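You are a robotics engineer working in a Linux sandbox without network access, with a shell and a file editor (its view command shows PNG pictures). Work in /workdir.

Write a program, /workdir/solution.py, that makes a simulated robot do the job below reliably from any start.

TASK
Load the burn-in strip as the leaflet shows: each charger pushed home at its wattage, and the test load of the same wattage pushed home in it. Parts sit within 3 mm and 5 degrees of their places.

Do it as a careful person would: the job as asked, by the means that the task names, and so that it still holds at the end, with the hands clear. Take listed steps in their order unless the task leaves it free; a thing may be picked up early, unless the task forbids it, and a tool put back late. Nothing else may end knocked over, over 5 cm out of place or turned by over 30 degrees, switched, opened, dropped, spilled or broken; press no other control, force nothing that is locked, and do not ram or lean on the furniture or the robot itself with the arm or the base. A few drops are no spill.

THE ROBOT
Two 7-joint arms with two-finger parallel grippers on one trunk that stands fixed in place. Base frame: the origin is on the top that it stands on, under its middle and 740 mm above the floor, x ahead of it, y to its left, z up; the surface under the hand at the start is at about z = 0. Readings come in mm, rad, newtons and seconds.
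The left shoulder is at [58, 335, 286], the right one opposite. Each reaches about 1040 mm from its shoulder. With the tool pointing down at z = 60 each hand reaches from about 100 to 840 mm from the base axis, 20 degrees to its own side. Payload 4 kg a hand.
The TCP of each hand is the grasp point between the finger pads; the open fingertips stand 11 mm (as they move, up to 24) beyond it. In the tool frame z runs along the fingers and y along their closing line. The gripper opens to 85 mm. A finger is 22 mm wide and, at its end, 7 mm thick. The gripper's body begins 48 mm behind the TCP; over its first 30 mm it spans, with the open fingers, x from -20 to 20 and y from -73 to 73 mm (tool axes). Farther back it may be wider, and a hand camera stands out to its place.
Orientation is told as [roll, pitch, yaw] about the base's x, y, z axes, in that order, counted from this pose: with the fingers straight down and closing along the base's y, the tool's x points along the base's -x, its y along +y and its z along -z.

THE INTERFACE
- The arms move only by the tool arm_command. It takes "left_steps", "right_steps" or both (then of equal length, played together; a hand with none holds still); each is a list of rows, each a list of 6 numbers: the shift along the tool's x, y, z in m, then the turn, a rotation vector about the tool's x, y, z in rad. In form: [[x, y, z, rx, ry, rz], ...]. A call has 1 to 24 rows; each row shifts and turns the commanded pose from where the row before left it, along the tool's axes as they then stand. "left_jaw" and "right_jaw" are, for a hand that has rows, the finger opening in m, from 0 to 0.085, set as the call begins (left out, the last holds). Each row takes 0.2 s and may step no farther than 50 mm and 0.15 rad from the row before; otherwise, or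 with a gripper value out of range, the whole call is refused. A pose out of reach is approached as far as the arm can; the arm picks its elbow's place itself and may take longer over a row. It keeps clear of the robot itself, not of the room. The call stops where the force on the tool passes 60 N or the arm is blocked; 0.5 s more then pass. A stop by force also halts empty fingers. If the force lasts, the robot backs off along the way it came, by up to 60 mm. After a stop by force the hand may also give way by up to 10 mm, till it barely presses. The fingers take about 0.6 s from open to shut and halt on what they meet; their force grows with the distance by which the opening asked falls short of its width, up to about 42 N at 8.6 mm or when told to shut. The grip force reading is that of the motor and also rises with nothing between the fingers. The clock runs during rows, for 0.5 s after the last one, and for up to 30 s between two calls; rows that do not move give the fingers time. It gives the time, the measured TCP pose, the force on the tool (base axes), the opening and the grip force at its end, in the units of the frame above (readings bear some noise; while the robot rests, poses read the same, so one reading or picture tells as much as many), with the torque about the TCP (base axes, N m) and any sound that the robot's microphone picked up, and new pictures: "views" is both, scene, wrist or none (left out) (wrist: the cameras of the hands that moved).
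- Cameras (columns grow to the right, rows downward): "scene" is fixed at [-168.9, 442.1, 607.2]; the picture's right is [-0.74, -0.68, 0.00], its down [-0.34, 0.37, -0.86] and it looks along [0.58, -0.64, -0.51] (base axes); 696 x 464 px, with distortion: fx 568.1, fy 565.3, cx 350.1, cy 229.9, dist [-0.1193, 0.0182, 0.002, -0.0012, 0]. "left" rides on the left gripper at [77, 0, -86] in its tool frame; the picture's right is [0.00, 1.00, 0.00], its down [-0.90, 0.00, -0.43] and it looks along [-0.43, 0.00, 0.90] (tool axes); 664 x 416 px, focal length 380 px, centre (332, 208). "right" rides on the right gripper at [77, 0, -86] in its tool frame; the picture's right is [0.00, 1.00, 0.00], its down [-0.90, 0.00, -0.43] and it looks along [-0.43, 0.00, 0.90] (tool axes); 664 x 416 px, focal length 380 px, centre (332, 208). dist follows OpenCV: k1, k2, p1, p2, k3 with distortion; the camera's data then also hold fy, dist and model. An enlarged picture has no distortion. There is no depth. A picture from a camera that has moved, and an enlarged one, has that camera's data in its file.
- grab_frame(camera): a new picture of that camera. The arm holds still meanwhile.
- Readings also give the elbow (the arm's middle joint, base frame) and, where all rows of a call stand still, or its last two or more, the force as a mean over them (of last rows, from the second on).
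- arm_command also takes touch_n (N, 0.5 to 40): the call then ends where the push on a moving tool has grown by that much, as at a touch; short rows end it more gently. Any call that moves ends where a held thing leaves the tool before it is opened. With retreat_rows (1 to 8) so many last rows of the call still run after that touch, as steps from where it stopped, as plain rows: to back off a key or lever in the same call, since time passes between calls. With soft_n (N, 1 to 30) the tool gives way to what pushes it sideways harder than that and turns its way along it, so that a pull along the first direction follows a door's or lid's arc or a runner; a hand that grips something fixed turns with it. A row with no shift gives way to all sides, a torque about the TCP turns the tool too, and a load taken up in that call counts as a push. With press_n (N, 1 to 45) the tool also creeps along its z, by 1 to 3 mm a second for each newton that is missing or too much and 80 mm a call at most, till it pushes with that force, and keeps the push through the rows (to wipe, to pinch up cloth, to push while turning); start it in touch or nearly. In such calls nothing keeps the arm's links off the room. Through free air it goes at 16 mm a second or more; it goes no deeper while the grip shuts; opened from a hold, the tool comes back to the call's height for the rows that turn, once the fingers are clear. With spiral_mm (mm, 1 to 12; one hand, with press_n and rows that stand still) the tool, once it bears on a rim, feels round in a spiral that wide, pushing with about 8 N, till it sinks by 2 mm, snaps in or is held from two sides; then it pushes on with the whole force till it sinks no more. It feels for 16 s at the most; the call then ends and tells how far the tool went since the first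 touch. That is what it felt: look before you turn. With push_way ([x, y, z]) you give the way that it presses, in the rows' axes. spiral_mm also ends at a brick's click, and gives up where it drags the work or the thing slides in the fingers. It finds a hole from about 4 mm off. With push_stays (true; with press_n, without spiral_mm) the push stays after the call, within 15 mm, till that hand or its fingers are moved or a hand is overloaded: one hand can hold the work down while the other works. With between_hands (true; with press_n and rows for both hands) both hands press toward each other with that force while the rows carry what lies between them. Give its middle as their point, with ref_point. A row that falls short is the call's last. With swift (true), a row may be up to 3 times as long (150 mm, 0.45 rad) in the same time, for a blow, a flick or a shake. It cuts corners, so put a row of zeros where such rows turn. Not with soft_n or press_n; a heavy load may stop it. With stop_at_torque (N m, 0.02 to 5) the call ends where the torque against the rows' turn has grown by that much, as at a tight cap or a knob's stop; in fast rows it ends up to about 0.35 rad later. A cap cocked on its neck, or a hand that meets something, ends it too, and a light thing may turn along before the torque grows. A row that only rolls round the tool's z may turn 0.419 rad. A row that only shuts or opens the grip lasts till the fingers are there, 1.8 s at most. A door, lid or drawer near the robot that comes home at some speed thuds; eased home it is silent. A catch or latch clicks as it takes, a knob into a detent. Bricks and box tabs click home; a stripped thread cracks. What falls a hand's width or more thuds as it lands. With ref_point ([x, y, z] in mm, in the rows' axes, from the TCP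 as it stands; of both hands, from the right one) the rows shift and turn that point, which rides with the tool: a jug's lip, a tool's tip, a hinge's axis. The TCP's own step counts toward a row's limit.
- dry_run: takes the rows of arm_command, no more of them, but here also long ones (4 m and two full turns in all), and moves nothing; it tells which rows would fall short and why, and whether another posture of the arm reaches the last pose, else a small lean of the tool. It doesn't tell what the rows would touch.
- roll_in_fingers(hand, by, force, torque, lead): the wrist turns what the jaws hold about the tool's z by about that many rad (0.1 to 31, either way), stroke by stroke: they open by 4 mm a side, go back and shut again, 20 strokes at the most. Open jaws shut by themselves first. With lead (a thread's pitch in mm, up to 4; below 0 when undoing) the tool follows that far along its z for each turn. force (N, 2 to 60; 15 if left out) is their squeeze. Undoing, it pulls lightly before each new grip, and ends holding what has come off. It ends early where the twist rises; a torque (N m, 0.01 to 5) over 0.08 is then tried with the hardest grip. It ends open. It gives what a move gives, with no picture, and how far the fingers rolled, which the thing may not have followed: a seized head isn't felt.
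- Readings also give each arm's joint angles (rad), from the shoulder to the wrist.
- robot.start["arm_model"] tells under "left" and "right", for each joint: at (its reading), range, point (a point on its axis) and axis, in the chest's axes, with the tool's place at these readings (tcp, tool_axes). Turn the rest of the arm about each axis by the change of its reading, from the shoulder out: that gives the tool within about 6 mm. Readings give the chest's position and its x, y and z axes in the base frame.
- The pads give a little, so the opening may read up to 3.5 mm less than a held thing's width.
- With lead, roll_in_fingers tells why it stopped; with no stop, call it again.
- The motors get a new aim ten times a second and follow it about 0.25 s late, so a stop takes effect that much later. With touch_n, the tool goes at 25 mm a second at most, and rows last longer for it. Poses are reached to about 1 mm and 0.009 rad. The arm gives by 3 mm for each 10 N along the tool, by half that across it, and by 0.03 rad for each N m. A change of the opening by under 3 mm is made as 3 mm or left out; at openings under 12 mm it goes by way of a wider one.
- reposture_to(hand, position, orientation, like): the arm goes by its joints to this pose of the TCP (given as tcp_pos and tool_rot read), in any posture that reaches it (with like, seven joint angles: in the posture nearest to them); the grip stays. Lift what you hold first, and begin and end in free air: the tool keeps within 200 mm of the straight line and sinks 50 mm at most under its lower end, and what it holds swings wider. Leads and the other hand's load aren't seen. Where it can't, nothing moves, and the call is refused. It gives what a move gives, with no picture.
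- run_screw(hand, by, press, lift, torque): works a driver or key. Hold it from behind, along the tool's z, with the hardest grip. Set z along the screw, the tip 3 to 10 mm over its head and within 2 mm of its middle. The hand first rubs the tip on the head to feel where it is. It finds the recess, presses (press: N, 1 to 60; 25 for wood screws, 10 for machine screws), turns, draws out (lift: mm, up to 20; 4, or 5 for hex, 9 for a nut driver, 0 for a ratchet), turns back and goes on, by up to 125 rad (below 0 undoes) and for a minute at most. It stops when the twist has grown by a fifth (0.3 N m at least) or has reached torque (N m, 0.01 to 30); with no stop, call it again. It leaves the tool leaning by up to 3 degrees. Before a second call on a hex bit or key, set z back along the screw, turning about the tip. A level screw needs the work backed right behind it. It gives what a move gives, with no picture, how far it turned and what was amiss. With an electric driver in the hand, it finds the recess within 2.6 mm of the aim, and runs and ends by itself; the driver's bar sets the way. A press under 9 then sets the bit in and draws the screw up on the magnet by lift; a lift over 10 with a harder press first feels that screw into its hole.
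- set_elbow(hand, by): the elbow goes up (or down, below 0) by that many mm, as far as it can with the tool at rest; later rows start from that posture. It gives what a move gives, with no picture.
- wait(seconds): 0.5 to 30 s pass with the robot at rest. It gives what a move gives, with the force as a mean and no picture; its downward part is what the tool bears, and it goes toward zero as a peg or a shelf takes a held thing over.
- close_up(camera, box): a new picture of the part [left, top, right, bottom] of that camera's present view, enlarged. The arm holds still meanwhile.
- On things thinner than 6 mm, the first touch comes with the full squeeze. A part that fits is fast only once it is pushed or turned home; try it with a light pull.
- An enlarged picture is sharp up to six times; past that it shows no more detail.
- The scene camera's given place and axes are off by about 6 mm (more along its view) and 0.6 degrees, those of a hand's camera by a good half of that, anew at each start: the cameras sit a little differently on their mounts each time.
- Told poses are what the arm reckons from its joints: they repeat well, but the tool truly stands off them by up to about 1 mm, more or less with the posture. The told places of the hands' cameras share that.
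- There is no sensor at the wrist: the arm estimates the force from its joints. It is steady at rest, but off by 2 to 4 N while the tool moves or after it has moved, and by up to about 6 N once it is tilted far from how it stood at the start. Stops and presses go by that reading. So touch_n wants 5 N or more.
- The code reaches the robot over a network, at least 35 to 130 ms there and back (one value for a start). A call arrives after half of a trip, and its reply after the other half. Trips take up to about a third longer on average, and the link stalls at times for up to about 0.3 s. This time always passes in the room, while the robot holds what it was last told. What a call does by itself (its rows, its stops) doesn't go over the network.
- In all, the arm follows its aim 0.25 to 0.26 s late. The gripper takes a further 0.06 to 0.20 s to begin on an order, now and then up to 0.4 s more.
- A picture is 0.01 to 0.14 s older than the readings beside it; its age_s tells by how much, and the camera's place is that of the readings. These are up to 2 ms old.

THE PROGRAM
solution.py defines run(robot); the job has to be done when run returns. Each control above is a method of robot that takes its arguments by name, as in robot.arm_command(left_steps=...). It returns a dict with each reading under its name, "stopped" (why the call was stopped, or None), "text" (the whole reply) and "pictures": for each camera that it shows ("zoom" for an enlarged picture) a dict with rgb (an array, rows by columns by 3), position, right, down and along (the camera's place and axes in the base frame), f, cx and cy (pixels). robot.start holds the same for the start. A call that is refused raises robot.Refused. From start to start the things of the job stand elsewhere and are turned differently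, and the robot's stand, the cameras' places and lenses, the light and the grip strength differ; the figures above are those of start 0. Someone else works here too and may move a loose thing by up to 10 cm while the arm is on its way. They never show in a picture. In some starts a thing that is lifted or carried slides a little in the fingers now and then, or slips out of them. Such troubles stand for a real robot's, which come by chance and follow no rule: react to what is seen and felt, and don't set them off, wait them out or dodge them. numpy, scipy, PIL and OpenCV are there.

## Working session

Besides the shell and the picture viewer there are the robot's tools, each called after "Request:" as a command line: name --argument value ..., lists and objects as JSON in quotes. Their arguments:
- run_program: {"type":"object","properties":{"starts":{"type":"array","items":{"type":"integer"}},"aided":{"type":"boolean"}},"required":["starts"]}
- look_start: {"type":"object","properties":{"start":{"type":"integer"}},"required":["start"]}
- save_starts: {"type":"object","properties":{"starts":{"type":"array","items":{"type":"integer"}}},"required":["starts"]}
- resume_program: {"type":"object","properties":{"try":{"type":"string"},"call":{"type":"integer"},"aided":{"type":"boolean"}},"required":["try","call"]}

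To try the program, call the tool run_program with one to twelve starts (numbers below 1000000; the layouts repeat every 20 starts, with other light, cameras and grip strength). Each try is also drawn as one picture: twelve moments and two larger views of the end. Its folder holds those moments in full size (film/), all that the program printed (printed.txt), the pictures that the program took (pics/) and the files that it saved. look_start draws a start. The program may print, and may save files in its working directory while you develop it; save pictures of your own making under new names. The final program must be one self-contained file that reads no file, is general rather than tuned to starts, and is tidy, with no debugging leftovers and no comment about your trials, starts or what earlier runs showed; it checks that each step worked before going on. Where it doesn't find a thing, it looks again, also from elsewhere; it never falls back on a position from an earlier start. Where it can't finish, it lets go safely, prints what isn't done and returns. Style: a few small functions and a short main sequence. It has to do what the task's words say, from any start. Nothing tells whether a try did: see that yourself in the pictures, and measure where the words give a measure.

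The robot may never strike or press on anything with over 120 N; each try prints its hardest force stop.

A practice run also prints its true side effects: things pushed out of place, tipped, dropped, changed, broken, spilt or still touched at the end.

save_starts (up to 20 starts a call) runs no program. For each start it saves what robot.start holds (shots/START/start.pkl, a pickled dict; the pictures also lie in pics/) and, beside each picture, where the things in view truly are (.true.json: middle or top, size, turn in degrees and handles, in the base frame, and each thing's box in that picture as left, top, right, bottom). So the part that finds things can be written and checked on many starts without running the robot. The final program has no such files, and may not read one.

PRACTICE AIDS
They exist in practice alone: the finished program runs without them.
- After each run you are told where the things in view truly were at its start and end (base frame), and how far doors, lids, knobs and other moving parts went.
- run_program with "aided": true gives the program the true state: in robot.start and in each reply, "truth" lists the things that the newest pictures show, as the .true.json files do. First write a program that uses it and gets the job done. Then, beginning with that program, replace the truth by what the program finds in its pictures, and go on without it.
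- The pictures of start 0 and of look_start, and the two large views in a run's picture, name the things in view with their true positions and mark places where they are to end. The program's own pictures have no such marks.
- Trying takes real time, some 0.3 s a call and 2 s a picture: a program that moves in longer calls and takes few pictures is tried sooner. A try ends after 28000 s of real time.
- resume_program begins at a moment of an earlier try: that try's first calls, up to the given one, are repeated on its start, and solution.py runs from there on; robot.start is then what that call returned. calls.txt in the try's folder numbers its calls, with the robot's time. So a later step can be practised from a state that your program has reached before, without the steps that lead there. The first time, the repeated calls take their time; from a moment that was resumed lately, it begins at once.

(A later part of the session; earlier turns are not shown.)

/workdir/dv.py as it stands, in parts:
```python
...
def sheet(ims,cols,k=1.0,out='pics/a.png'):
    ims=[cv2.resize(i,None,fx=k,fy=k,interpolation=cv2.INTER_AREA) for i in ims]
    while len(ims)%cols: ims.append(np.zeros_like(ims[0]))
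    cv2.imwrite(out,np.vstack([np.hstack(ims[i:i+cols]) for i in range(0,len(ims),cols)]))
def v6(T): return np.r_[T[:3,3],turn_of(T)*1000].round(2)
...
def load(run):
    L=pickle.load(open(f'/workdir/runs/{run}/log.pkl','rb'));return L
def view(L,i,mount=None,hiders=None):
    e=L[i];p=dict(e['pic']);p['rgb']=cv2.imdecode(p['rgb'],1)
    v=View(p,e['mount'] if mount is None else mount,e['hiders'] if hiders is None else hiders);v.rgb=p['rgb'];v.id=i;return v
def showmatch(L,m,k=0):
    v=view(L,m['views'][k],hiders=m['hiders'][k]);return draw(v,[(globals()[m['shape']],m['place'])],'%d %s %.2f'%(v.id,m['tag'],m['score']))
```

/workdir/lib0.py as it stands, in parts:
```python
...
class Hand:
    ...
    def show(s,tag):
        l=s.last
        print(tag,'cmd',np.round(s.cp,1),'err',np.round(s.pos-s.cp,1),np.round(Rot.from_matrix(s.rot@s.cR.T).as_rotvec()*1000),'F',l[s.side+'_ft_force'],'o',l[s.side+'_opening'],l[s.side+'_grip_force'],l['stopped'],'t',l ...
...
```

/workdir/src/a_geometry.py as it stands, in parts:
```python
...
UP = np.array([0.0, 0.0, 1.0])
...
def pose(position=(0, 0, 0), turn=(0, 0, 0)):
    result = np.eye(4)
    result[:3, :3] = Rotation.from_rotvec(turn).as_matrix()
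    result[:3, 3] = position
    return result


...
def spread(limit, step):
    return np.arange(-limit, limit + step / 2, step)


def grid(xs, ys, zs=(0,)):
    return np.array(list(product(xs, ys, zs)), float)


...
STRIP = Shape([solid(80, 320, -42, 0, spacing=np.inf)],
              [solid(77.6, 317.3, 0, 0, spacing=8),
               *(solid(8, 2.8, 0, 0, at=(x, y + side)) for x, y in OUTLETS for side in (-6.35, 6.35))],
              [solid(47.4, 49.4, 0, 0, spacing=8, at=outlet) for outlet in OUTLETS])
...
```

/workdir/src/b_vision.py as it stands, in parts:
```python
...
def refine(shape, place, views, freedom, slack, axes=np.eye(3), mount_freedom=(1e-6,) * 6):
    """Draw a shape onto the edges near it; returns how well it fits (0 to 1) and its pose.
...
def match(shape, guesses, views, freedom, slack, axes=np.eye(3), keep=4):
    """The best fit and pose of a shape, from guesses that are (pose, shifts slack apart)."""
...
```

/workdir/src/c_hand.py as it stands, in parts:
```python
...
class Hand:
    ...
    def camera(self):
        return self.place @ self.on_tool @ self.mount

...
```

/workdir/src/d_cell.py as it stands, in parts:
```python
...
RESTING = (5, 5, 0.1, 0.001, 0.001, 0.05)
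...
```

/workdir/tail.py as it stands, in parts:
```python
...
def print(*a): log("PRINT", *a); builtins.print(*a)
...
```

```bash
cd /workdir && grep -vE " cmd (push|line_up)" runs/012_start1/out.txt | awk '/===== 45 W purple/{f=1} f' | sed -E 's/ j \[[^]]*\] e \[[^]]*\]//' | cut -c1-230 | head -100; tail -1 runs/012_start1/out.txt runs/012_start5/out.txt
```

```text
 319.3 ===== 45 W purple test load
 319.3 PLAN 45 W purple test load w 24.0 40.0 cover 0.76 [ 266.26 -416.4    61.88    0.      0.17   -0.  ] [ 397.44 -261.73  133.55    0.      0.17    0.  ]
 321.1   cmd set_jaw r 2 [ 395.9 -262.3  137.3] [ 0.    0.07 -1.57] F [ 1.4 -0.2 -0.6] 40.0
 324.2   cmd travel r 13 [ 265.6 -416.7  106.2] [0.   0.18 0.  ] F [0.1 0.3 0.1] 40.0
 324.2 match sight LOAD views [120] 0.86 [ 264.7 -415.5   23.6    0.9   -1.7   -1. ] 0.1s
 325.4   cmd pick r 2 [ 266.6 -415.8  101.9] [ 0.    0.18 -0.  ] F [ 0.6 -0.9  0.7] 40.0
 328.0   cmd pick r 10 [ 265.9 -415.6   61.5] [ 0.    0.17 -0.  ] F [-0.1 -1.5  0.3] 40.0
 329.4   cmd set_jaw r 2 [ 265.9 -415.6   61.5] [ 0.    0.17 -0.  ] F [-0.1 -1.4  0.3] 24.0
 330.9   cmd pick r 5 [ 266.  -415.4   96. ] [ 0.    0.17 -0.  ] F [ 0.4 -0.8 -2.1] 24.0
 333.0   cmd travel r 15 [ 318.  -277.5  106.9] [ 0.    0.17 -0.  ] F [ 0.2 -2.5  0.2] 0.0 stopped in row 8 (right hand): the held thing left the tool; the commanded pose is now the measured one
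 333.0 PRINT 45 W purple test load: it slipped out of the fingers
 334.4   cmd let_go r 4 [ 317.6 -277.6  152.2] [ 0.    0.17 -0.  ] F [ 1.  -1.3 -0.6] 0.0
 336.2   cmd set_jaw r 2 [ 317.6 -277.5  152.1] [ 0.    0.17 -0.  ] F [ 1.1 -1.2 -0.5] 84.7
 339.9   cmd travel r 15 [313.4 -50.4 331.9] [ 0.   0.  -0.2] F [ 0.3 -1.7 -1.6] 84.7
 342.8   cmd travel r 11 [ 313.9 -350.8  332.3] [-0.  -0.  -0.2] F [ 0.4 -0.9 -0.4] 84.7
 348.1   cmd travel r 23 [ 392.6 -349.8  331.7] [-0.    0.   -3.14] F [ 0.  -0.7 -0.7] 84.7
 350.9   cmd travel r 11 [391.8 -50.9 331.1] [ 0.   -0.   -3.14] F [ 1.1 -1.1  0.4] 84.7
 355.4   cmd travel r 16 [ 325.1 -340.4  166. ] [ 0.   -0.   -3.14] F [ 0.4 -1.6 -0.5] 84.7
 358.7   cmd travel r 13 [ 325.3 -341.1  164.9] [ 0.    0.   -1.57] F [ 1.6 -0.5 -0.4] 84.7
 362.1   cmd travel r 13 [ 324.9 -339.6  164.9] [-0.01 -0.    0.  ] F [ 1.8 -0.6  0.6] 84.7
 362.1 match examine LOAD views [127, 128, 129] 0.64 [ 314.5 -341.3   26.7   -8.7    2.4  -14.7] 3.2s
 362.1 match examine LOAD views [127, 128, 129] 0.62 [ 314.4 -341.4   26.5   -9.5    7.3  -12.7] 0.2s
 362.1 EXAMINE spot [ 324.89 -340.41   27.  ] 0.62 [ 314.48 -341.26   43.01] axis [0.01 0.01 1.  ] [{'name': 'purple test load', 'centre': [314.0, -341.0, 38.0], 'size': [24.0, 15.0, 51.0], 'yaw': -90.0, 'tilt': 0, 'foot_top_z': [
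 362.1 PLAN 45 W purple test load w 24.0 40.0 cover 0.80 [ 314.58 -341.05   64.51   -0.01    0.     -0.01] [ 395.99 -261.73  133.68    0.     -0.01    0.  ]
 367.7   cmd set_jaw r 2 [ 324.9 -339.7  165. ] [-0.01 -0.   -0.  ] F [ 1.8 -0.5  0.5] 39.6
 368.9   cmd travel r 3 [ 313.6 -340.1  109.7] [-0.01  0.   -0.01] F [ 0.3 -2.5  0.1] 39.6
 368.9 match sight LOAD views [134] 0.70 [ 314.2 -341.5   26.    -4.3  -12.     3.7] 0.1s
 370.0   cmd pick r 2 [ 314.4 -341.7  103.8] [ 0.   -0.01  0.  ] F [ 0.8 -2.  -0.2] 39.6
 372.4   cmd pick r 9 [ 313.4 -342.2   63.7] [-0.01 -0.02  0.01] F [ 0.9 -1.6  0.9] 39.6
 373.6   cmd set_jaw r 2 [ 313.3 -342.2   63.7] [-0.01 -0.02  0.01] F [ 0.8 -1.5  1. ] 24.0
 375.2   cmd pick r 5 [ 313.3 -341.8   97.6] [-0.01 -0.02  0.01] F [ 0.9 -1.1 -1.3] 24.0
 378.0   cmd travel r 11 [ 396.4 -261.2  167.7] [-0.   -0.01  0.  ] F [ 0.7 -0.5 -0.6] 24.0
 378.0 match pose_in_hand LOAD views [136] 0.88 [ 400.2 -261.   124.7    5.   -12.7    0.1] 0.1s
 378.0 POSE_IN_HAND moved [-3.57  0.26  5.02] [-0.34 -0.45  0.23]
 378.0 match track_strip STRIP views [138] 0.80 [ 390.6 -199.2   54.2    0.4   -0.3    1.3] 0.0s
 379.7   cmd touch_face r 4 [ 401.9 -259.7  156.7] [-0.  0.  0.] F [-0.1 -1.6  0.2] 24.0
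 382.3   cmd touch_face r 13 [ 402.8 -258.7  147.9] [-0.01 -0.    0.  ] F [ 0.3 -2.3 -0.9] 24.0 stopped in row 10 (right hand): the force on the tool changed by as much as was asked; the commanded pose now 
 382.3 match pose_in_hand LOAD views [140] 0.91 [ 406.1 -258.7  104.2    0.5    9.3    0.5] 0.1s
 382.3 POSE_IN_HAND moved [0.24 0.12 0.73] [-0.09  0.8  -0.09]
 382.3 match track_strip STRIP views [142] 0.79 [ 390.5 -199.2   54.     0.6   -0.3    1.5] 0.0s
 382.3 POSE_AT_TOUCH refit [-0.48 -0.    0.84] tip in socket [ 6.96  0.55 -0.  ]
 383.6   cmd enter r 2 [ 402.2 -259.1  150.5] [-0.  0.  0.] F [ 0.6 -1.6 -2.4] 24.0
 388.7 LINE_UP [ 0.68 -0.19 -0.08] [-0.29  0.09 -0.  ]
 392.6 PUSH snap False F 5.3 over bottom -0.3
 392.6 ENTER 45 W purple test load [ 0.68 -0.   -2.78]
 396.6 PUSH snap True F 11.7 over bottom 1.6
 397.6   cmd ease r 2 [ 396.3 -258.9  138.4] [-0.01 -0.01  0.  ] F [-0.3 -1.7  3.9] 24.0
 398.8   cmd set_jaw r 2 [ 396.1 -258.8  137.7] [-0.01 -0.01  0.  ] F [-0.1 -1.5  1.3] 39.6
 400.1   cmd release r 4 [ 395.9 -259.4  182.4] [-0.01 -0.01  0.  ] F [ 0.6 -1.8 -0.5] 39.6
 400.1 match track_strip STRIP views [144] 0.81 [ 390.6 -199.3   54.2    0.2   -0.3    1.5] 0.0s
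 400.1 match sight LOAD views [146] 0.93 [ 400.  -259.    94.3   -2.9    8.1    5.5] 0.1s
 400.1 RELEASE 45 W purple test load [ 1.36 -1.88  0.56]
 400.1 ===== 65 W green charger
 400.1 PLAN 65 W green charger w 32.0 48.0 cover 0.48 [264.98  14.6   69.     0.    -0.    -1.57] [ 398.8  -319.27   92.19    0.     -0.     -1.57]
 402.1   cmd set_jaw r 2 [ 395.9 -259.3  182.2] [-0.01 -0.01  0.  ] F [ 0.7 -1.8 -0.5] 48.8
 405.5   cmd travel r 14 [265.3  14.9 115. ] [ 0.    0.   -1.57] F [ 0.6 -1.9  1.2] 48.8
 405.5 match sight CHARGER views [149] 0.95 [261.8  13.2  30.9   1.2  -0.7   0.5] 0.1s
 406.7   cmd pick r 2 [261.5  13.3 108.3] [-0.    0.   -1.57] F [ 0.9 -1.1  0.2] 48.8
 409.1   cmd pick r 9 [261.5  12.9  68.8] [-0.    0.   -1.57] F [-0.3 -0.9 -0.1] 48.8
 410.4   cmd set_jaw r 2 [261.6  12.9  68.9] [ 0.01 -0.   -1.57] F [-0.2 -1.   0.7] 31.9
 412.2   cmd pick r 6 [261.3  13.2 110.3] [ 0.01 -0.   -1.57] F [ 1.3 -1.2 -1.4] 31.9
 417.0   cmd travel r 21 [ 400.9 -319.   132.9] [-0.   -0.   -1.57] F [-1.  -1.8  0.8] 31.9
 418.0   cmd travel r 2 [ 398.4 -319.4  133.4] [-0.   -0.   -1.57] F [ 0.2 -1.9 -0.4] 31.9
 418.0 match pose_in_hand CHARGER views [151] 0.95 [ 398.1 -320.1   94.4    8.9    5.6    4.4] 0.1s
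 418.0 POSE_IN_HAND moved [-0.39 -0.25  1.  ] [ 0.21  0.68 -0.15]
 418.0 match track_strip STRIP views [153] 0.77 [ 388.1 -201.7   54.3    0.     0.1    0.8] 0.0s
 419.9   cmd touch_face r 5 [ 402.5 -320.3  117.2] [ 0.01 -0.01 -1.57] F [ 0.  -0.6 -0.2] 31.9
 422.4   cmd touch_face r 12 [ 403.7 -320.3  107.9] [ 0.01 -0.01 -1.57] F [-0.3 -1.2  1.5] 31.9 stopped in row 10 (right hand): the force on the tool changed by as much as was asked; the commanded pose now 
 422.4 match pose_in_hand CHARGER views [155] 0.94 [ 403.9 -321.4   68.5    1.2   -1.9    5.4] 0.1s
 422.4 POSE_IN_HAND moved [-0.17  0.19  0.38] [ 0.03 -0.1  -0.05]
 422.4 match track_strip STRIP views [157] 0.72 [ 388.4 -211.7   55.1   -0.2   -0.     2.4] 0.0s
 422.4 POSE_AT_TOUCH refit [-0.03  1.43  2.59] tip in socket [ 7.3  11.77  0.  ]
 423.7   cmd enter r 2 [ 403.8 -320.2  111. ] [ 0.01 -0.01 -1.57] F [ 0.2 -0.8  0.2] 31.9
 425.1 LINE_UP [ 0.06  0.32 -0.6 ] [-0.09  0.12 -0.23]
 429.0 PUSH snap False F 15.0 over bottom 2.7
 430.0   cmd ease r 2 [ 396.8 -331.9  108.1] [ 0.   -0.01 -1.58] F [-0.4 -1.9  7.2] 31.9
 430.0 match pose_in_hand CHARGER views [159] 0.96 [ 396.6 -332.9   68.8   -1.8    1.6   -3.3] 0.1s
 430.0 POSE_IN_HAND moved [-1.34 -0.28  2.56] [-0.03 -0.11  0.09]
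 430.0 match track_strip STRIP views [161] 0.74 [ 388.2 -202.3   55.    -0.1   -0.1    1.7] 0.0s
 430.0 POSE_AT_TOUCH refit [-0.01  1.25  2.26] tip in socket [ 0.07 -9.43 -0.  ]
 431.4   cmd enter r 2 [ 396.7 -332.1  108.9] [ 0.   -0.01 -1.58] F [ 0.6 -1.7  1.2] 31.9
 432.5 LINE_UP [ 0.19 -0.14  0.5 ] [-0.21  0.1  -0.29]
 436.5 PUSH snap False F 14.4 over bottom 2.4
 437.4   cmd ease r 2 [ 396.9 -322.8  108. ] [ 0.   -0.01 -1.58] F [-0.7 -1.6  3.9] 31.9
 437.4 match pose_in_hand CHARGER views [163] 0.95 [ 396.7 -322.9   68.5   31.6    0.5   -3.6] 0.1s
 437.4 POSE_IN_HAND moved [0.35 0.1  2.45] [-0.06  2.03  0.02]
 437.4 match track_strip STRIP views [165] 0.77 [ 388.2 -210.9   55.1   -0.1   -0.     2. ] 0.0s
 437.4 POSE_AT_TOUCH refit [-0.01  1.43  2.64] tip in socket [0.35 9.89 0.  ]
 438.8   cmd enter r 2 [ 396.8 -322.9  109.8] [ 0.   -0.01 -1.58] F [-0.1 -0.6 -0.4] 31.9
 443.9 LINE_UP [-0.19  0.62 -0.23] [0.45 0.15 0.13]
 447.8 PUSH snap False F 15.2 over bottom 2.7
 448.8   cmd ease r 2 [ 398.  -330.7  108.2] [ 0.   -0.04 -1.57] F [-1.  -1.4  7.3] 31.9
 448.8 match pose_in_hand CHARGER views [167] 0.96 [ 397.8 -332.6   69.2  -29.7    3.5    3.6] 0.1s
 448.8 POSE_IN_HAND moved [-2.85  0.05  2.2 ] [ 0.06 -2.08  0.1 ]
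 448.8 match track_strip STRIP views [169] 0.81 [ 388.3 -208.6   55.1   -0.1   -0.1    1.8] 0.0s
 448.8 POSE_AT_TOUCH refit [-0.01  1.15  1.95] tip in socket [ 1.27 -3.35 -0.  ]
 450.1   cmd enter r 2 [ 397.8 -331.   109.3] [ 0.   -0.04 -1.57] F [-0.2 -1.   1.3] 31.9
 451.1 LINE_UP [0.25 0.08 0.49] [-0.26 -0.31  0.05]
 455.0 PUSH snap False F 13.9 over bottom 2.1
 456.0   cmd ease r 2 [ 395.8 -328.7  107.8] [ 0.01 -0.01 -1.57] F [ 0.2 -3.6  5.5] 31.9tail: option used in invalid context -- 1
```

View /workdir/runs/012_start1/film.png

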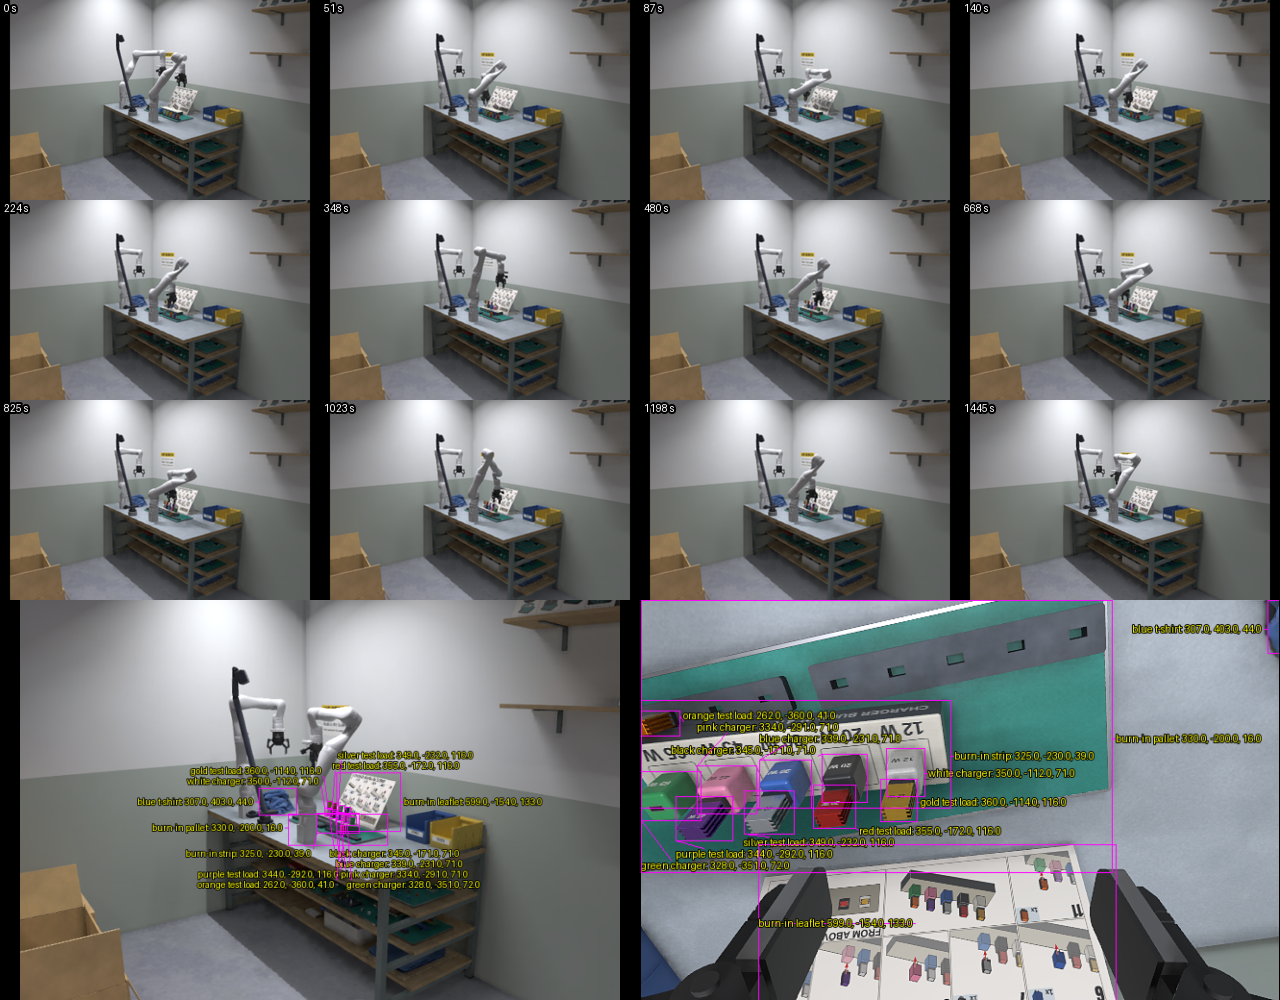

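```bash
cd /workdir && cat > show.sh <<'EOF'
#!/bin/bash
# show.sh run from to [pattern-to-drop]
awk -v a=$2 -v b=$3 '$1>=a && $1<=b' /workdir/runs/$1/out.txt | grep -vE "${4:- cmd (push|line_up)}" | sed -E 's/ j \[[^]]*\] e \[[^]]*\]//; s/\[\{.name.: [^,]*,//; s/ +/ /g; s/stopped in row [0-9]+ \(right hand\): /STOP /' | cut -c1-${W:-150}
EOF
chmod +x show.sh; ./show.sh 012_start1 456 560 " cmd (line_up)|POSE_IN|match pose_in|match exam" | head -60; grep -E "SURVEY|END" runs/012_start*/out.txt
```

```text
 456.0 cmd ease r 2 [ 395.8 -328.7 107.8] [ 0.01 -0.01 -1.57] F [ 0.2 -3.6 5.5] 31.9
 456.0 match track_strip STRIP views [173] 0.87 [ 387.7 -201. 55.1 -0.2 -0. 2.2] 0.0s
 456.0 POSE_AT_TOUCH refit [-0.03 1.37 2.46] tip in socket [-0.28 -7.54 -0. ]
 457.3 cmd enter r 2 [ 395.7 -328.6 109. ] [ 0.01 -0.01 -1.57] F [-0.2 -2.1 -0.6] 31.9
 461.4 LINE_UP [-0.07 -0.14 -0.1 ] [-0.02 -0.24 0.09]
 462.4 cmd push r 2 [ 396. -320.9 108.7] [ 0.01 -0.01 -1.57] F [ 0. -1.3 -0.7] 31.9
 463.4 cmd push r 2 [ 396.2 -320.9 106.3] [ 0.01 -0.01 -1.57] F [ 0. -0.6 -0.5] 31.9
 464.3 cmd push r 2 [ 396.3 -321. 104.8] [ 0.01 -0.01 -1.57] F [ 0.4 -0.7 -0.1] 31.9
 464.3 PUSH snap False F -0.1 over bottom -0.5
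 464.3 ENTER 65 W green charger [ 0.13 0.26 -3. ]
 465.3 cmd push r 2 [ 396.3 -321.1 103.9] [ 0.01 -0.01 -1.57] F [-0.2 -1.1 2.9] 31.9
 466.3 cmd push r 2 [ 396.3 -321.2 103.3] [ 0.01 -0.01 -1.57] F [-0.6 -1.6 5.9] 31.9
 467.3 cmd push r 2 [ 396.4 -321.1 102.2] [ 0.01 -0.01 -1.57] F [-1.3 -2.2 10. ] 31.9
 468.3 cmd push r 2 [ 396.4 -321.1 99.1] [ 0.01 -0.01 -1.57] F [-0.2 -2.4 5. ] 31.9
 469.3 cmd push r 2 [ 396.3 -321.1 98.4] [ 0.01 -0.01 -1.57] F [-0.8 -2.6 8.3] 31.9
 470.2 cmd push r 2 [ 396.3 -321.1 98. ] [ 0.01 -0.01 -1.57] F [-1.6 -2.9 12.4] 31.9
 471.2 cmd push r 2 [ 396.5 -320.8 97.1] [ 0.01 -0.01 -1.57] F [-2.3 -2.8 16. ] 31.9
 472.2 cmd push r 2 [ 396.5 -320.8 96.6] [ 0.01 -0.02 -1.57] F [-3.1 -3.1 19.9] 31.9
 473.2 cmd push r 2 [ 396.3 -321. 96. ] [ 0.01 -0.02 -1.57] F [-4.2 -3.4 24.3] 31.9
 474.2 cmd push r 2 [ 396.4 -321.1 92.1] [ 0.01 -0.01 -1.57] F [-2.3 -2.3 19.4] 31.9 heard: snap
 474.2 PUSH snap True F 19.4 over bottom 2.3
 475.2 cmd ease r 2 [ 396.4 -321.1 92.1] [ 0.01 -0.01 -1.57] F [-0.3 -1.4 8.8] 31.9
 477.0 cmd set_jaw r 2 [ 396.4 -321.2 92. ] [ 0.01 -0.01 -1.57] F [ 1.4 -0.5 1. ] 48.0
 478.4 cmd release r 4 [ 396.8 -321.3 134.7] [ 0.01 -0.01 -1.57] F [ 0.5 -2.9 -0.4] 48.0
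 478.4 match track_strip STRIP views [175] 0.64 [ 388.3 -211.8 55.5 -0.1 0. 2.9] 0.0s
 478.4 match sight CHARGER views [177] 0.64 [ 396.2 -323.9 54.7 5.2 5.1 10.8] 0.1s
 478.4 RELEASE 65 W green charger [ 7.87 -0.79 0.61]
 478.4 PLAN 65 W green charger w 32.0 48.0 cover 0.48 [ 396.42 -324.03 92.75 -0. 0.01 -1.56] [ 396.65 -331.69 93.54 -0.01 -0. -1.57]
 480.8 cmd set_jaw r 2 [ 396.7 -321.2 134.5] [ 0.01 -0.01 -1.57] F [ 0.5 -2.8 -0.4] 48.0
 481.8 cmd travel r 2 [ 396.5 -323.6 137.4] [-0.01 -0. -1.56] F [-0.2 -3.2 -0.1] 48.0
 481.8 match sight CHARGER views [180] 0.91 [ 397.2 -320.4 54.1 6.4 -13.3 -3.2] 0.1s
 482.9 cmd pick r 2 [ 396.6 -321.6 132.2] [ 0.01 0.01 -1.58] F [-0.1 -2. 1.8] 48.0
 485.5 cmd pick r 10 [ 396.6 -320.3 91.8] [ 0.02 0. -1.58] F [ 2.1 -1.8 1.7] 48.0
 486.9 cmd set_jaw r 2 [ 396.5 -320.3 91.9] [ 0.01 0. -1.58] F [ 1.5 -2. 2. ] 31.9
 488.7 cmd pick r 6 [ 395.7 -318.3 132.4] [ 0.01 -0.01 -1.57] F [ 0.1 4.5 -16.7] 31.9
 491.3 cmd travel r 10 [ 395.2 -334.5 133.9] [ 0. 0. -1.54] F [ -5. -3.2 -10.3] 32.3
 492.3 cmd travel r 2 [ 396.8 -330.9 135.2] [ 0. -0.01 -1.57] F [ -4.1 -2.3 -12.4] 32.3
 492.3 match track_strip STRIP views [184] 0.32 [ 379.5 -215.7 55.2 -0.2 0. 7.4] 0.0s
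 492.3 match track_strip STRIP views [184] 0.34 [ 403.3 -303.1 52.2 0.4 0.1 -21.2] 1.1s
 492.3 PRINT 65 W green charger: the strip is not to be seen
 495.2 cmd let_go r 4 [ 397.9 -331. 175.4] [ 0. -0.02 -1.6 ] F [ 0.3 0.3 -16.4] 31.9
 496.6 cmd let_go r 4 [ 319.5 -331. 175.5] [ 0.01 -0.01 -1.63] F [ 2.7 -1.9 -12.3] 31.9
 497.7 cmd let_go r 24 [ 318.9 -331.8 172.7] [ 0.01 0. -1.63] F [ 0.9 -1.1 -12.7] 31.9 STOP the force on the tool changed by as much as was asked; the
 498.9 cmd set_jaw r 2 [ 318.8 -331.1 172.3] [ 0.01 -0. -1.6 ] F [ 0.9 -1.5 -0.8] 44.0
 500.2 cmd let_go r 4 [ 318.6 -330.9 217.3] [ 0.01 -0. -1.6 ] F [-1.1 -2.2 -0.5] 44.0
 501.6 cmd set_jaw r 2 [ 318.6 -330.9 217.2] [ 0.01 -0. -1.6 ] F [-1.1 -2.3 -0.5] 85.1
 505.2 cmd travel r 15 [311.9 -49.7 332.4] [-0. -0. -0.2] F [ 1. -2.6 -1.5] 85.1
 508.3 cmd travel r 12 [ 312.4 -351.2 331.7] [ 0. -0. -0.21] F [ 0.3 -0.7 0.4] 85.1
 513.4 cmd travel r 22 [ 393.2 -349.9 330.9] [ 0. -0.01 -3.14] F [ 0.1 -0.5 0.5] 85.1
 514.4 cmd travel r 2 [ 392.6 -350.9 332. ] [0. 0.01 3.14] F [-0.3 -1.7 0. ] 85.1
 517.5 cmd travel r 12 [392.5 -50.1 332.2] [0. 0. 3.14] F [ 0.2 -2. 0.1] 85.1
 522.1 cmd travel r 17 [ 305.9 -356.5 165.2] [ 0. 0. -3.13] F [-0.6 -1.1 1.2] 85.1
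 525.4 cmd travel r 13 [ 305.4 -356.6 164.9] [-0. 0. -1.58] F [ 0.8 -1.2 0.9] 85.1
 528.7 cmd travel r 13 [ 305. -356.9 165. ] [ 0.01 0. -0. ] F [ 0.6 -1.8 -0.2] 85.1
 528.7 EXAMINE spot [ 304.88 -356.41 27. ] 0.51 [ 292.75 -358. 55.27] axis [-0.07 -0.99 0.14] 'centre': [328.0, -351.0, 72.0], 'size': [30.0, 32.0, 58
 537.3 cmd travel r 24 [ 308.5 -308.7 164.5] [ 0. -0. 3.14] F [ 0.8 -1.2 -0.8] 85.1
 540.6 cmd travel r 13 [ 308.7 -308.1 165.5] [ 0. 0. -1.57] F [ 0.3 -1.5 -0.3] 85.1
 543.9 cmd travel r 13 [ 309.1 -308.5 164.7] [ 0. 0. -0.01] F [-0.6 -0.3 0.1] 85.1
 543.9 EXAMINE spot [ 308.9 -308.41 27. ] 0.40 [ 290.5 -321.09 41.71] axis [ 0.07 -0.34 0.94] 'centre': [328.0, -351.0, 72.0], 'size': [30.0, 32.0, 58
 551.9 cmd travel r 24 [ 335.7 -103.8 164. ] [ 0.01 -0. -3.13] F [-0.6 -2.4 -0.1] 85.1
runs/012_start1/out.txt:  29.4 SURVEY [ 390.4 -199.5   54.     2.1   -1.7    1. ] [ 332.9 -200.4   12.     0.     0.    -0.3] [-1.   0.9  4.   7.7  0.9 -6.5]
runs/012_start1/out.txt:1445.1 END real 2006 s
runs/012_start5/out.txt:  29.7 SURVEY [ 339.3 -100.    54.     1.6   -0.1   -1.7] [ 282.  -100.4   12.     0.     0.    -1.9] [-1.3  0.9  1.2  2.3  4.6  6.5]
runs/012_start5/out.txt: 555.6 END real 967 s
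```

```bash
cd /workdir && python3 - <<'EOF'
from dv import *
L=load('012_start1')
ms=[e for e in L if e['kind']=='match' and e['views'][0] in (153,157,161,169)]
sheet([showmatch(L,m) for m in ms],2)
EOF
```

```text
(no output)
```

View /workdir/pics/a.png

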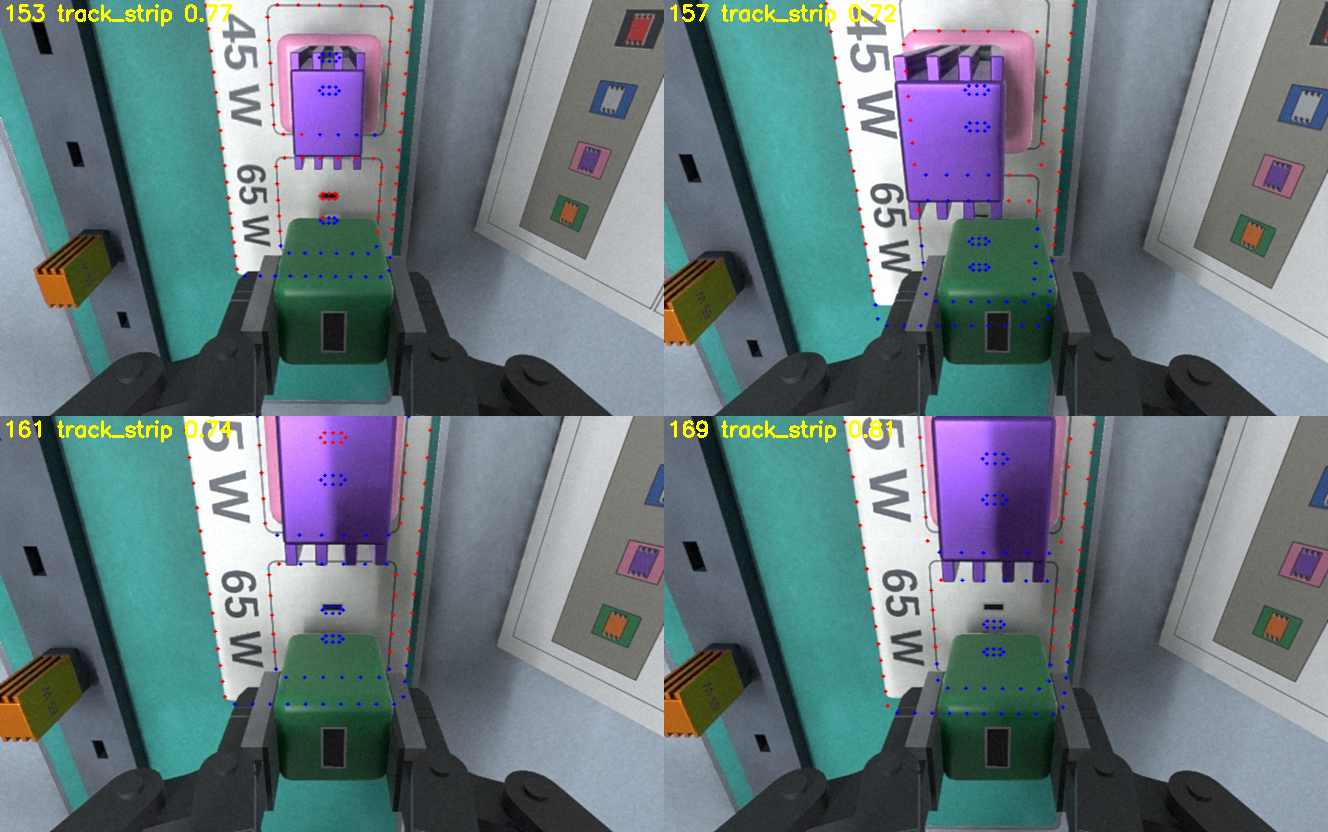

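```bash
cd /workdir && cat > t4.py <<'EOF'
from dv import *
for run,true in (('011_start9',(388,-150)),('012_start1',(388,-200)),('012_start5',(338,-100))):
    L=load(run)
    ids=[i for i,e in enumerate(L) if e['kind']=='view' and 'survey' in e['stack'] and e['tag']=='take_views']
    views=[view(L,i,mount=np.eye(4)) for i in ids]
    g=pose((*true,54))
    found=[]
    for v in views:
        s,T=match(STRIP,[(g,grid(spread(15,1.5),spread(15,1.5),spread(9,3)))],[v],(5,5,5,0.003,0.003,0.05),1.5)
        print(run,v.id,'%.2f'%s,v6(inv(g)@T));found.append(T[:3,3]-54*UP)
    A=np.vstack([np.c_[np.eye(3)[:,:2],-v.camera[:3,:3]] for v in views])
    x=np.linalg.lstsq(A,np.concatenate(found),rcond=None)[0];print('lsq',x,(A@x-np.concatenate(found)).round(1))
    b=views[0].camera
    for v in views: v.camera=v.camera@pose(x[2:])
    s,T=refine(STRIP,pose((*x[:2],54)),views,RESTING,3,mount_freedom=(4,4,4,.01,.01,.01))
    print('joint %.2f'%s,v6(inv(g)@T),v6(inv(b)@views[0].camera))
    for v in views:
        s,T2=refine(STRIP,T,[v],(5,5,5,0.001,0.001,0.05),1.5);print('    ',v.id,'%.2f'%s,v6(inv(T)@T2))
EOF
python3 t4.py
```

```text
011_start9 2 0.91 [-2.79  0.9   8.47  4.27 -2.5   0.96]
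011_start9 3 0.90 [-1.7  -0.49  6.87 -5.52 -2.11 -2.29]
011_start9 4 0.80 [ 2.25 -0.8   8.62 -4.87  2.04  0.21]
011_start9 5 0.85 [ 1.16  0.63  8.08  7.1   1.74 -3.34]
011_start9 7 0.85 [ 1.44  0.08  6.59  1.4  -0.75 -1.51]
011_start9 8 0.91 [ 0.61  1.91  8.12  5.89  0.94 -1.99]
011_start9 9 0.84 [-1.44  0.49  6.48 -2.53 -2.33 -1.52]
lsq [ 387.93  -149.967   -0.125   -1.652    7.639] [ 1.  -0.4 -0.9 -0.2  1.   0.7 -0.5  0.7 -1.   0.5 -0.7 -0.5  0.2 -0.2  1.  -0.6 -0.1 -0.5 -0.5 -0.3  1.1]
joint 0.81 [ 0.01  0.13  0.   -0.34 -0.1   1.71] [-0.87 -1.58  6.52 -0.08  3.   -1.99]
     2 0.90 [-0.44  0.47  0.76  0.92 -0.37 -0.33]
     3 0.90 [-0.6  -0.58  0.38 -0.8  -0.28  0.38]
     4 0.79 [ 0.22 -0.87  1.22 -1.08  0.27  0.34]
     5 0.84 [ 0.09  0.33  1.23  1.3   0.24 -0.96]
     7 0.85 [ 0.06  0.24  0.03  0.01 -0.13 -0.2 ]
     8 0.90 [ 0.33  0.24  1.02  1.66  0.11 -0.42]
     9 0.84 [-0.01  0.09 -0.05 -0.34 -0.39 -0.12]
012_start1 2 0.88 [ 1.64  1.43  5.17  6.78 -3.89 -3.5 ]
012_start1 3 0.86 [ 3.03  0.64  6.28 -2.17 -3.49 -7.75]
012_start1 4 0.70 [-1.7  -1.07  5.14 -4.95  3.92 -3.58]
012_start1 5 0.80 [-3.46  0.22  6.24  6.87  3.59 -7.37]
012_start1 7 0.85 [-1.65 -0.52  3.7   0.05  4.97 -5.22]
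012_start1 8 0.90 [ 0.59 -0.97  4.66 -0.4   0.42 -5.53]
012_start1 9 0.84 [ 1.41  1.41  3.76  4.25 -6.13 -5.22]
lsq [ 387.81  -199.42    -0.957   -3.964    3.642] [ 0.3 -0.4 -0.2 -1.1  0.4 -1.3 -0.5  0.7 -0.1  1.2 -0.6 -1.3 -0.6  0.1  1.3  0.2 -0.5  0.3  0.4  0.2  1.2]
joint 0.81 [-0.15  0.49  0.    2.16 -0.56  0.21] [-0.73 -1.39  2.94  7.84 -0.29 -6.04]
     2 0.88 [-0.26  0.46  0.39  0.92 -0.36  0.47]
     3 0.86 [-0.36 -0.06  0.9  -0.71 -0.31 -0.33]
     4 0.70 [ 0.36 -0.16  1.18 -0.91  0.38  0.67]
     5 0.79 [ 0.14  0.82  1.06  1.45  0.35 -0.95]
     7 0.85 [ 0.05 -0.14 -0.19  0.38  0.27 -0.04]
     8 0.89 [-0.17 -0.09  0.29  1.1   0.17  0.06]
     9 0.84 [ 0.03 -0.02 -0.1  -0.09 -0.5   0.1 ]
012_start5 2 0.91 [ 0.76  0.47  4.14  3.63 -3.14  5.71]
012_start5 3 0.90 [ 0.26 -2.05  0.72 -7.6  -2.88  2.11]
012_start5 4 0.89 [ 1.76 -0.48  3.36 -1.82  1.35  3.71]
012_start5 5 0.85 [ 3.06  1.91  1.05 10.71  1.84  1.1 ]
012_start5 7 0.86 [ 1.72 -0.01  1.34  6.8  -2.17  3.51]
012_start5 8 0.94 [1.24 1.05 1.91 5.33 0.8  3.7 ]
012_start5 9 0.84 [ 0.06  0.4   0.87 -4.42 -3.27  3.98]
lsq [339.349 -99.989   0.423  -0.031   2.105] [-0.4 -0.7 -2.2  0.1  1.8  1.2  0.5  0.9 -1.4 -0.8 -1.5  0.9  0.5  0.4  0.6 -0.3 -0.2  0.   0.4 -0.8  1. ]
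joint 0.75 [ 1.24  0.05  0.01  1.56 -0.09 -1.6 ] [-1.32  0.81  1.24  2.    4.71  6.53]
     2 0.89 [ 0.37  0.53  0.67  1.04 -0.44 -0.57]
     3 0.90 [ 0.38 -1.55  0.76 -0.93 -0.35  0.26]
     4 0.88 [ 0.28 -1.19  0.22 -1.2   0.19 -0.86]
     5 0.84 [ 0.68  0.89  1.05  1.27  0.21 -0.96]
     7 0.86 [-0.37  0.13  0.39 -0.6  -0.61  0.8 ]
     8 0.92 [-0.22 -0.01  0.52  1.47  0.02  1.62]
     9 0.84 [-0.3   0.15 -0.04  0.22 -0.4   1.3 ]
```

```bash
cd /workdir && grep -E "PLAN|LINE_UP|PUSH|ENTER|RELEASE|AT_TOUCH|EXAMINE|PRINT" runs/012_start5/out.txt | sed -E 's/\[\{.name.: [^,]*,//; s/ +/ /g' | cut -c1-175 | head -48
```

```text
 29.7 PLAN 12 W white charger w 32.0 48.0 cover 0.48 [214.19 -5.23 69. 0. -0. -1.57] [347.46 19.97 92.2 0. -0. -1.57]
 49.7 POSE_AT_TOUCH refit [-0. 0.99 1.83] tip in socket [ 6.53 1.74 -0. ]
 56.6 LINE_UP [ 1.01 -0.69 -0.4 ] [ 0.04 -0.31 0.24]
 61.9 PUSH snap False F 13.9 over bottom 2.3
 62.9 POSE_AT_TOUCH refit [-0.02 0.98 1.8 ] tip in socket [ 1.16 -0.51 0. ]
 69.6 LINE_UP [-0.11 -0.62 0.5 ] [-0.03 0.13 -0.38]
 72.8 PUSH snap False F 0.9 over bottom -0.7
 72.8 ENTER 12 W white charger [-0.01 -0.21 -3.2 ]
 84.4 PUSH snap True F 20.0 over bottom 2.3
 88.5 RELEASE 12 W white charger [ 1.33 -1.5 0.57]
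 88.5 PLAN 12 W gold test load w 24.0 40.0 cover 0.76 [ 215.19 -204.23 61.88 0. 0.17 -0. ] [348.62 21.77 135.58 0. 0.17 -0. ]
 104.2 PRINT 12 W gold test load: it slipped out of the fingers
 131.0 EXAMINE spot [250.29 47.7 27. ] 0.77 [264.17 21.99 37.22] axis [-0. 0. 1.] 'centre': [263.0, 23.0, 38.0], 'size': [24.0, 15.0, 51.0], 'yaw': -90.0, 'tilt': 0, 'foot_top
 131.0 PLAN 12 W gold test load w 24.0 40.0 cover 0.80 [264.14 22.07 58.72 -0. -0. 0.01] [347.25 21.77 135.7 0. 0. -0. ]
 152.5 POSE_AT_TOUCH refit [-1.12 -0.02 2.05] tip in socket [5.65 0.06 0. ]
 159.4 LINE_UP [-0.01 0.72 -0.41] [-0.08 -0.02 0.09]
 164.6 PUSH snap False F 7.7 over bottom -1.0
 164.6 ENTER 12 W gold test load [ 0.59 0.81 -3.51]
 167.8 PUSH snap True F 11.5 over bottom 2.3
 171.9 RELEASE 12 W gold test load [ 1.6 -2.41 0.14]
 171.9 PLAN 20 W black charger w 32.0 48.0 cover 0.48 [214.53 174.77 69. 0. -0. -1.57] [346.83 -41.11 92.16 0. -0. -1.57]
 193.0 POSE_AT_TOUCH refit [-0.01 1.51 2.77] tip in socket [ 6.4 0.78 -0. ]
 196.9 LINE_UP [-0.12 0.04 0. ] [ 0.03 -0.33 -0.21]
 200.0 PUSH snap False F 0.0 over bottom -0.2
 200.0 ENTER 20 W black charger [-0.42 0.24 -2.7 ]
 210.5 PUSH snap True F 19.1 over bottom 3.2
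 214.6 RELEASE 20 W black charger [ 1.2 -1.73 0.58]
 214.6 PLAN 20 W red test load w 24.0 40.0 cover 0.77 [ 216.22 -372.23 61.52 0. 0.35 -3.14] [349.53 -40.94 134. 0. 0.35 -3.14]
 236.9 POSE_AT_TOUCH refit [-0.02 0. -0.02] tip in socket [ 7.38 -0.58 -0.01]
 243.9 LINE_UP [-0.67 0.03 0.67] [-0.13 -0.2 -0. ]
 248.1 PUSH snap False F 7.2 over bottom -0.0
 248.1 ENTER 20 W red test load [ 0.23 0.18 -2.52]
 252.3 PUSH snap True F 10.4 over bottom 2.4
 256.5 RELEASE 20 W red test load [1.42 0.24 0.49]
 256.5 PLAN 30 W blue charger w 32.0 48.0 cover 0.48 [214.07 -65.23 69. 0. -0. -1.57] [ 346.41 -101.07 91.47 -0. -0. -1.57]
 276.4 POSE_AT_TOUCH refit [-0.02 0.99 1.81] tip in socket [ 8.79 1.58 -0. ]
 279.1 LINE_UP [-0.16 -0.06 -0.5 ] [-0.07 0.1 0.07]
 282.2 PUSH snap False F 1.9 over bottom -0.5
 282.2 ENTER 30 W blue charger [-0.27 0.54 -3. ]
 291.6 PUSH snap True F 17.5 over bottom 3.6
 296.0 RELEASE 30 W blue charger [ 0.87 -0.55 0.5 ]
 296.0 PLAN 30 W silver test load w 24.0 40.0 cover 0.80 [ 213.91 -148.23 62. 0. -0. -0. ] [ 346.6 -100.89 134.49 0. -0. -0. ]
 315.3 POSE_AT_TOUCH refit [ 0.51 -0. -0.86] tip in socket [ 8.08 0.42 -0. ]
 322.2 LINE_UP [ 0.15 -0.68 -1.13] [ 0.12 -0.43 -0.3 ]
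 326.5 PUSH snap False F 15.0 over bottom 2.7
 327.5 POSE_AT_TOUCH refit [ 0.21 0. -0.38] tip in socket [-0.05 -0.55 -0. ]
 330.0 LINE_UP [-0.2 0.26 -0.6 ] [0.16 0.1 0.06]
 334.2 PUSH snap False F 11.3 over bottom 2.2
```

```bash
cd /workdir && python3 - <<'EOF'
from dv import *
for run in ('012_start5','012_start1'):
  L=load(run)
  last={}
  for i,e in enumerate(L):
    if e['kind']=='view' and e['truth']:
        for t in e['truth']:
            if ('charger' in t['name'] or 'load' in t['name'] or 'strip' in t['name']) and (t['centre'][0]>325):
                k=(tuple(t['centre']),t['yaw'],t['tilt'],tuple(t.get('foot_top_z',())))
                if last.get(t['name'])!=k and e['tag']=='sight' and i<150: print(run,i,t['name'],k);last[t['name']]=k
EOF
```

```text
012_start5 11 burn-in strip ((338.0, -100.0, 33.0), -90.0, 0, (12.0, 54.0))
012_start5 27 white charger ((346.0, 21.0, 67.0), -90.0, 1, (38.0, 97.0))
012_start5 56 white charger ((346.0, 21.0, 67.0), -90.0, 1, (38.0, 96.0))
012_start5 56 gold test load ((346.0, 21.0, 113.0), -90.0, 0, (87.0, 138.0))
012_start5 71 white charger ((346.0, 21.0, 67.0), -90.0, 0, (38.0, 96.0))
012_start5 71 gold test load ((347.0, 21.0, 113.0), -90.0, 0, (87.0, 139.0))
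012_start5 71 black charger ((346.0, -39.0, 68.0), -90.0, 1, (39.0, 98.0))
012_start5 86 white charger ((346.0, 20.0, 67.0), -90.0, 0, (38.0, 96.0))
012_start5 86 gold test load ((347.0, 20.0, 113.0), -90.0, 1, (87.0, 139.0))
012_start5 86 black charger ((347.0, -40.0, 68.0), -90.0, 2, (39.0, 98.0))
012_start5 86 red test load ((348.0, -40.0, 114.0), -90.0, 0, (88.0, 139.0))
012_start5 101 white charger ((347.0, 20.0, 67.0), -90.0, 0, (38.0, 96.0))
012_start5 101 red test load ((348.0, -40.0, 114.0), -90.0, 1, (88.0, 140.0))
012_start5 101 blue charger ((347.0, -99.0, 68.0), -90.0, 1, (39.0, 98.0))
012_start5 124 red test load ((348.0, -40.0, 114.0), -90.0, 2, (88.0, 140.0))
012_start5 124 blue charger ((347.0, -100.0, 67.0), -90.0, 1, (38.0, 96.0))
012_start5 124 silver test load ((347.0, -99.0, 113.0), -90.0, 1, (87.0, 138.0))
012_start5 139 red test load ((349.0, -40.0, 114.0), -90.0, 2, (88.0, 140.0))
012_start5 139 pink charger ((347.0, -159.0, 67.0), -90.0, 1, (38.0, 96.0))
012_start1 11 burn-in strip ((388.0, -200.0, 33.0), -90.0, 0, (12.0, 54.0))
012_start1 23 white charger ((396.0, -79.0, 68.0), -91.0, 1, (39.0, 97.0))
012_start1 38 white charger ((396.0, -80.0, 67.0), -90.0, 0, (38.0, 96.0))
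012_start1 38 gold test load ((396.0, -80.0, 113.0), -90.0, 1, (87.0, 139.0))
012_start1 53 gold test load ((396.0, -79.0, 113.0), -90.0, 0, (88.0, 139.0))
012_start1 53 black charger ((396.0, -139.0, 67.0), -90.0, 1, (38.0, 96.0))
012_start1 68 red test load ((396.0, -139.0, 113.0), -90.0, 0, (87.0, 138.0))
012_start1 87 black charger ((396.0, -139.0, 67.0), -90.0, 0, (38.0, 96.0))
012_start1 87 blue charger ((396.0, -199.0, 67.0), -90.0, 0, (38.0, 96.0))
012_start1 87 burn-in strip ((388.0, -199.0, 33.0), -90.0, 0, (12.0, 54.0))
012_start1 102 white charger ((396.0, -79.0, 67.0), -90.0, 0, (38.0, 96.0))
012_start1 102 red test load ((396.0, -139.0, 113.0), -90.0, 1, (87.0, 138.0))
012_start1 102 silver test load ((396.0, -199.0, 113.0), -90.0, 1, (87.0, 138.0))
012_start1 117 gold test load ((396.0, -79.0, 113.0), -90.0, 0, (87.0, 139.0))
012_start1 117 blue charger ((397.0, -199.0, 67.0), -90.0, 0, (38.0, 96.0))
012_start1 117 silver test load ((396.0, -199.0, 113.0), -90.0, 0, (87.0, 138.0))
012_start1 117 pink charger ((397.0, -259.0, 67.0), -90.0, 1, (38.0, 96.0))
012_start1 146 pink charger ((397.0, -259.0, 67.0), -90.0, 0, (38.0, 96.0))
012_start1 146 purple test load ((397.0, -259.0, 113.0), -90.0, 0, (87.0, 138.0))
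```

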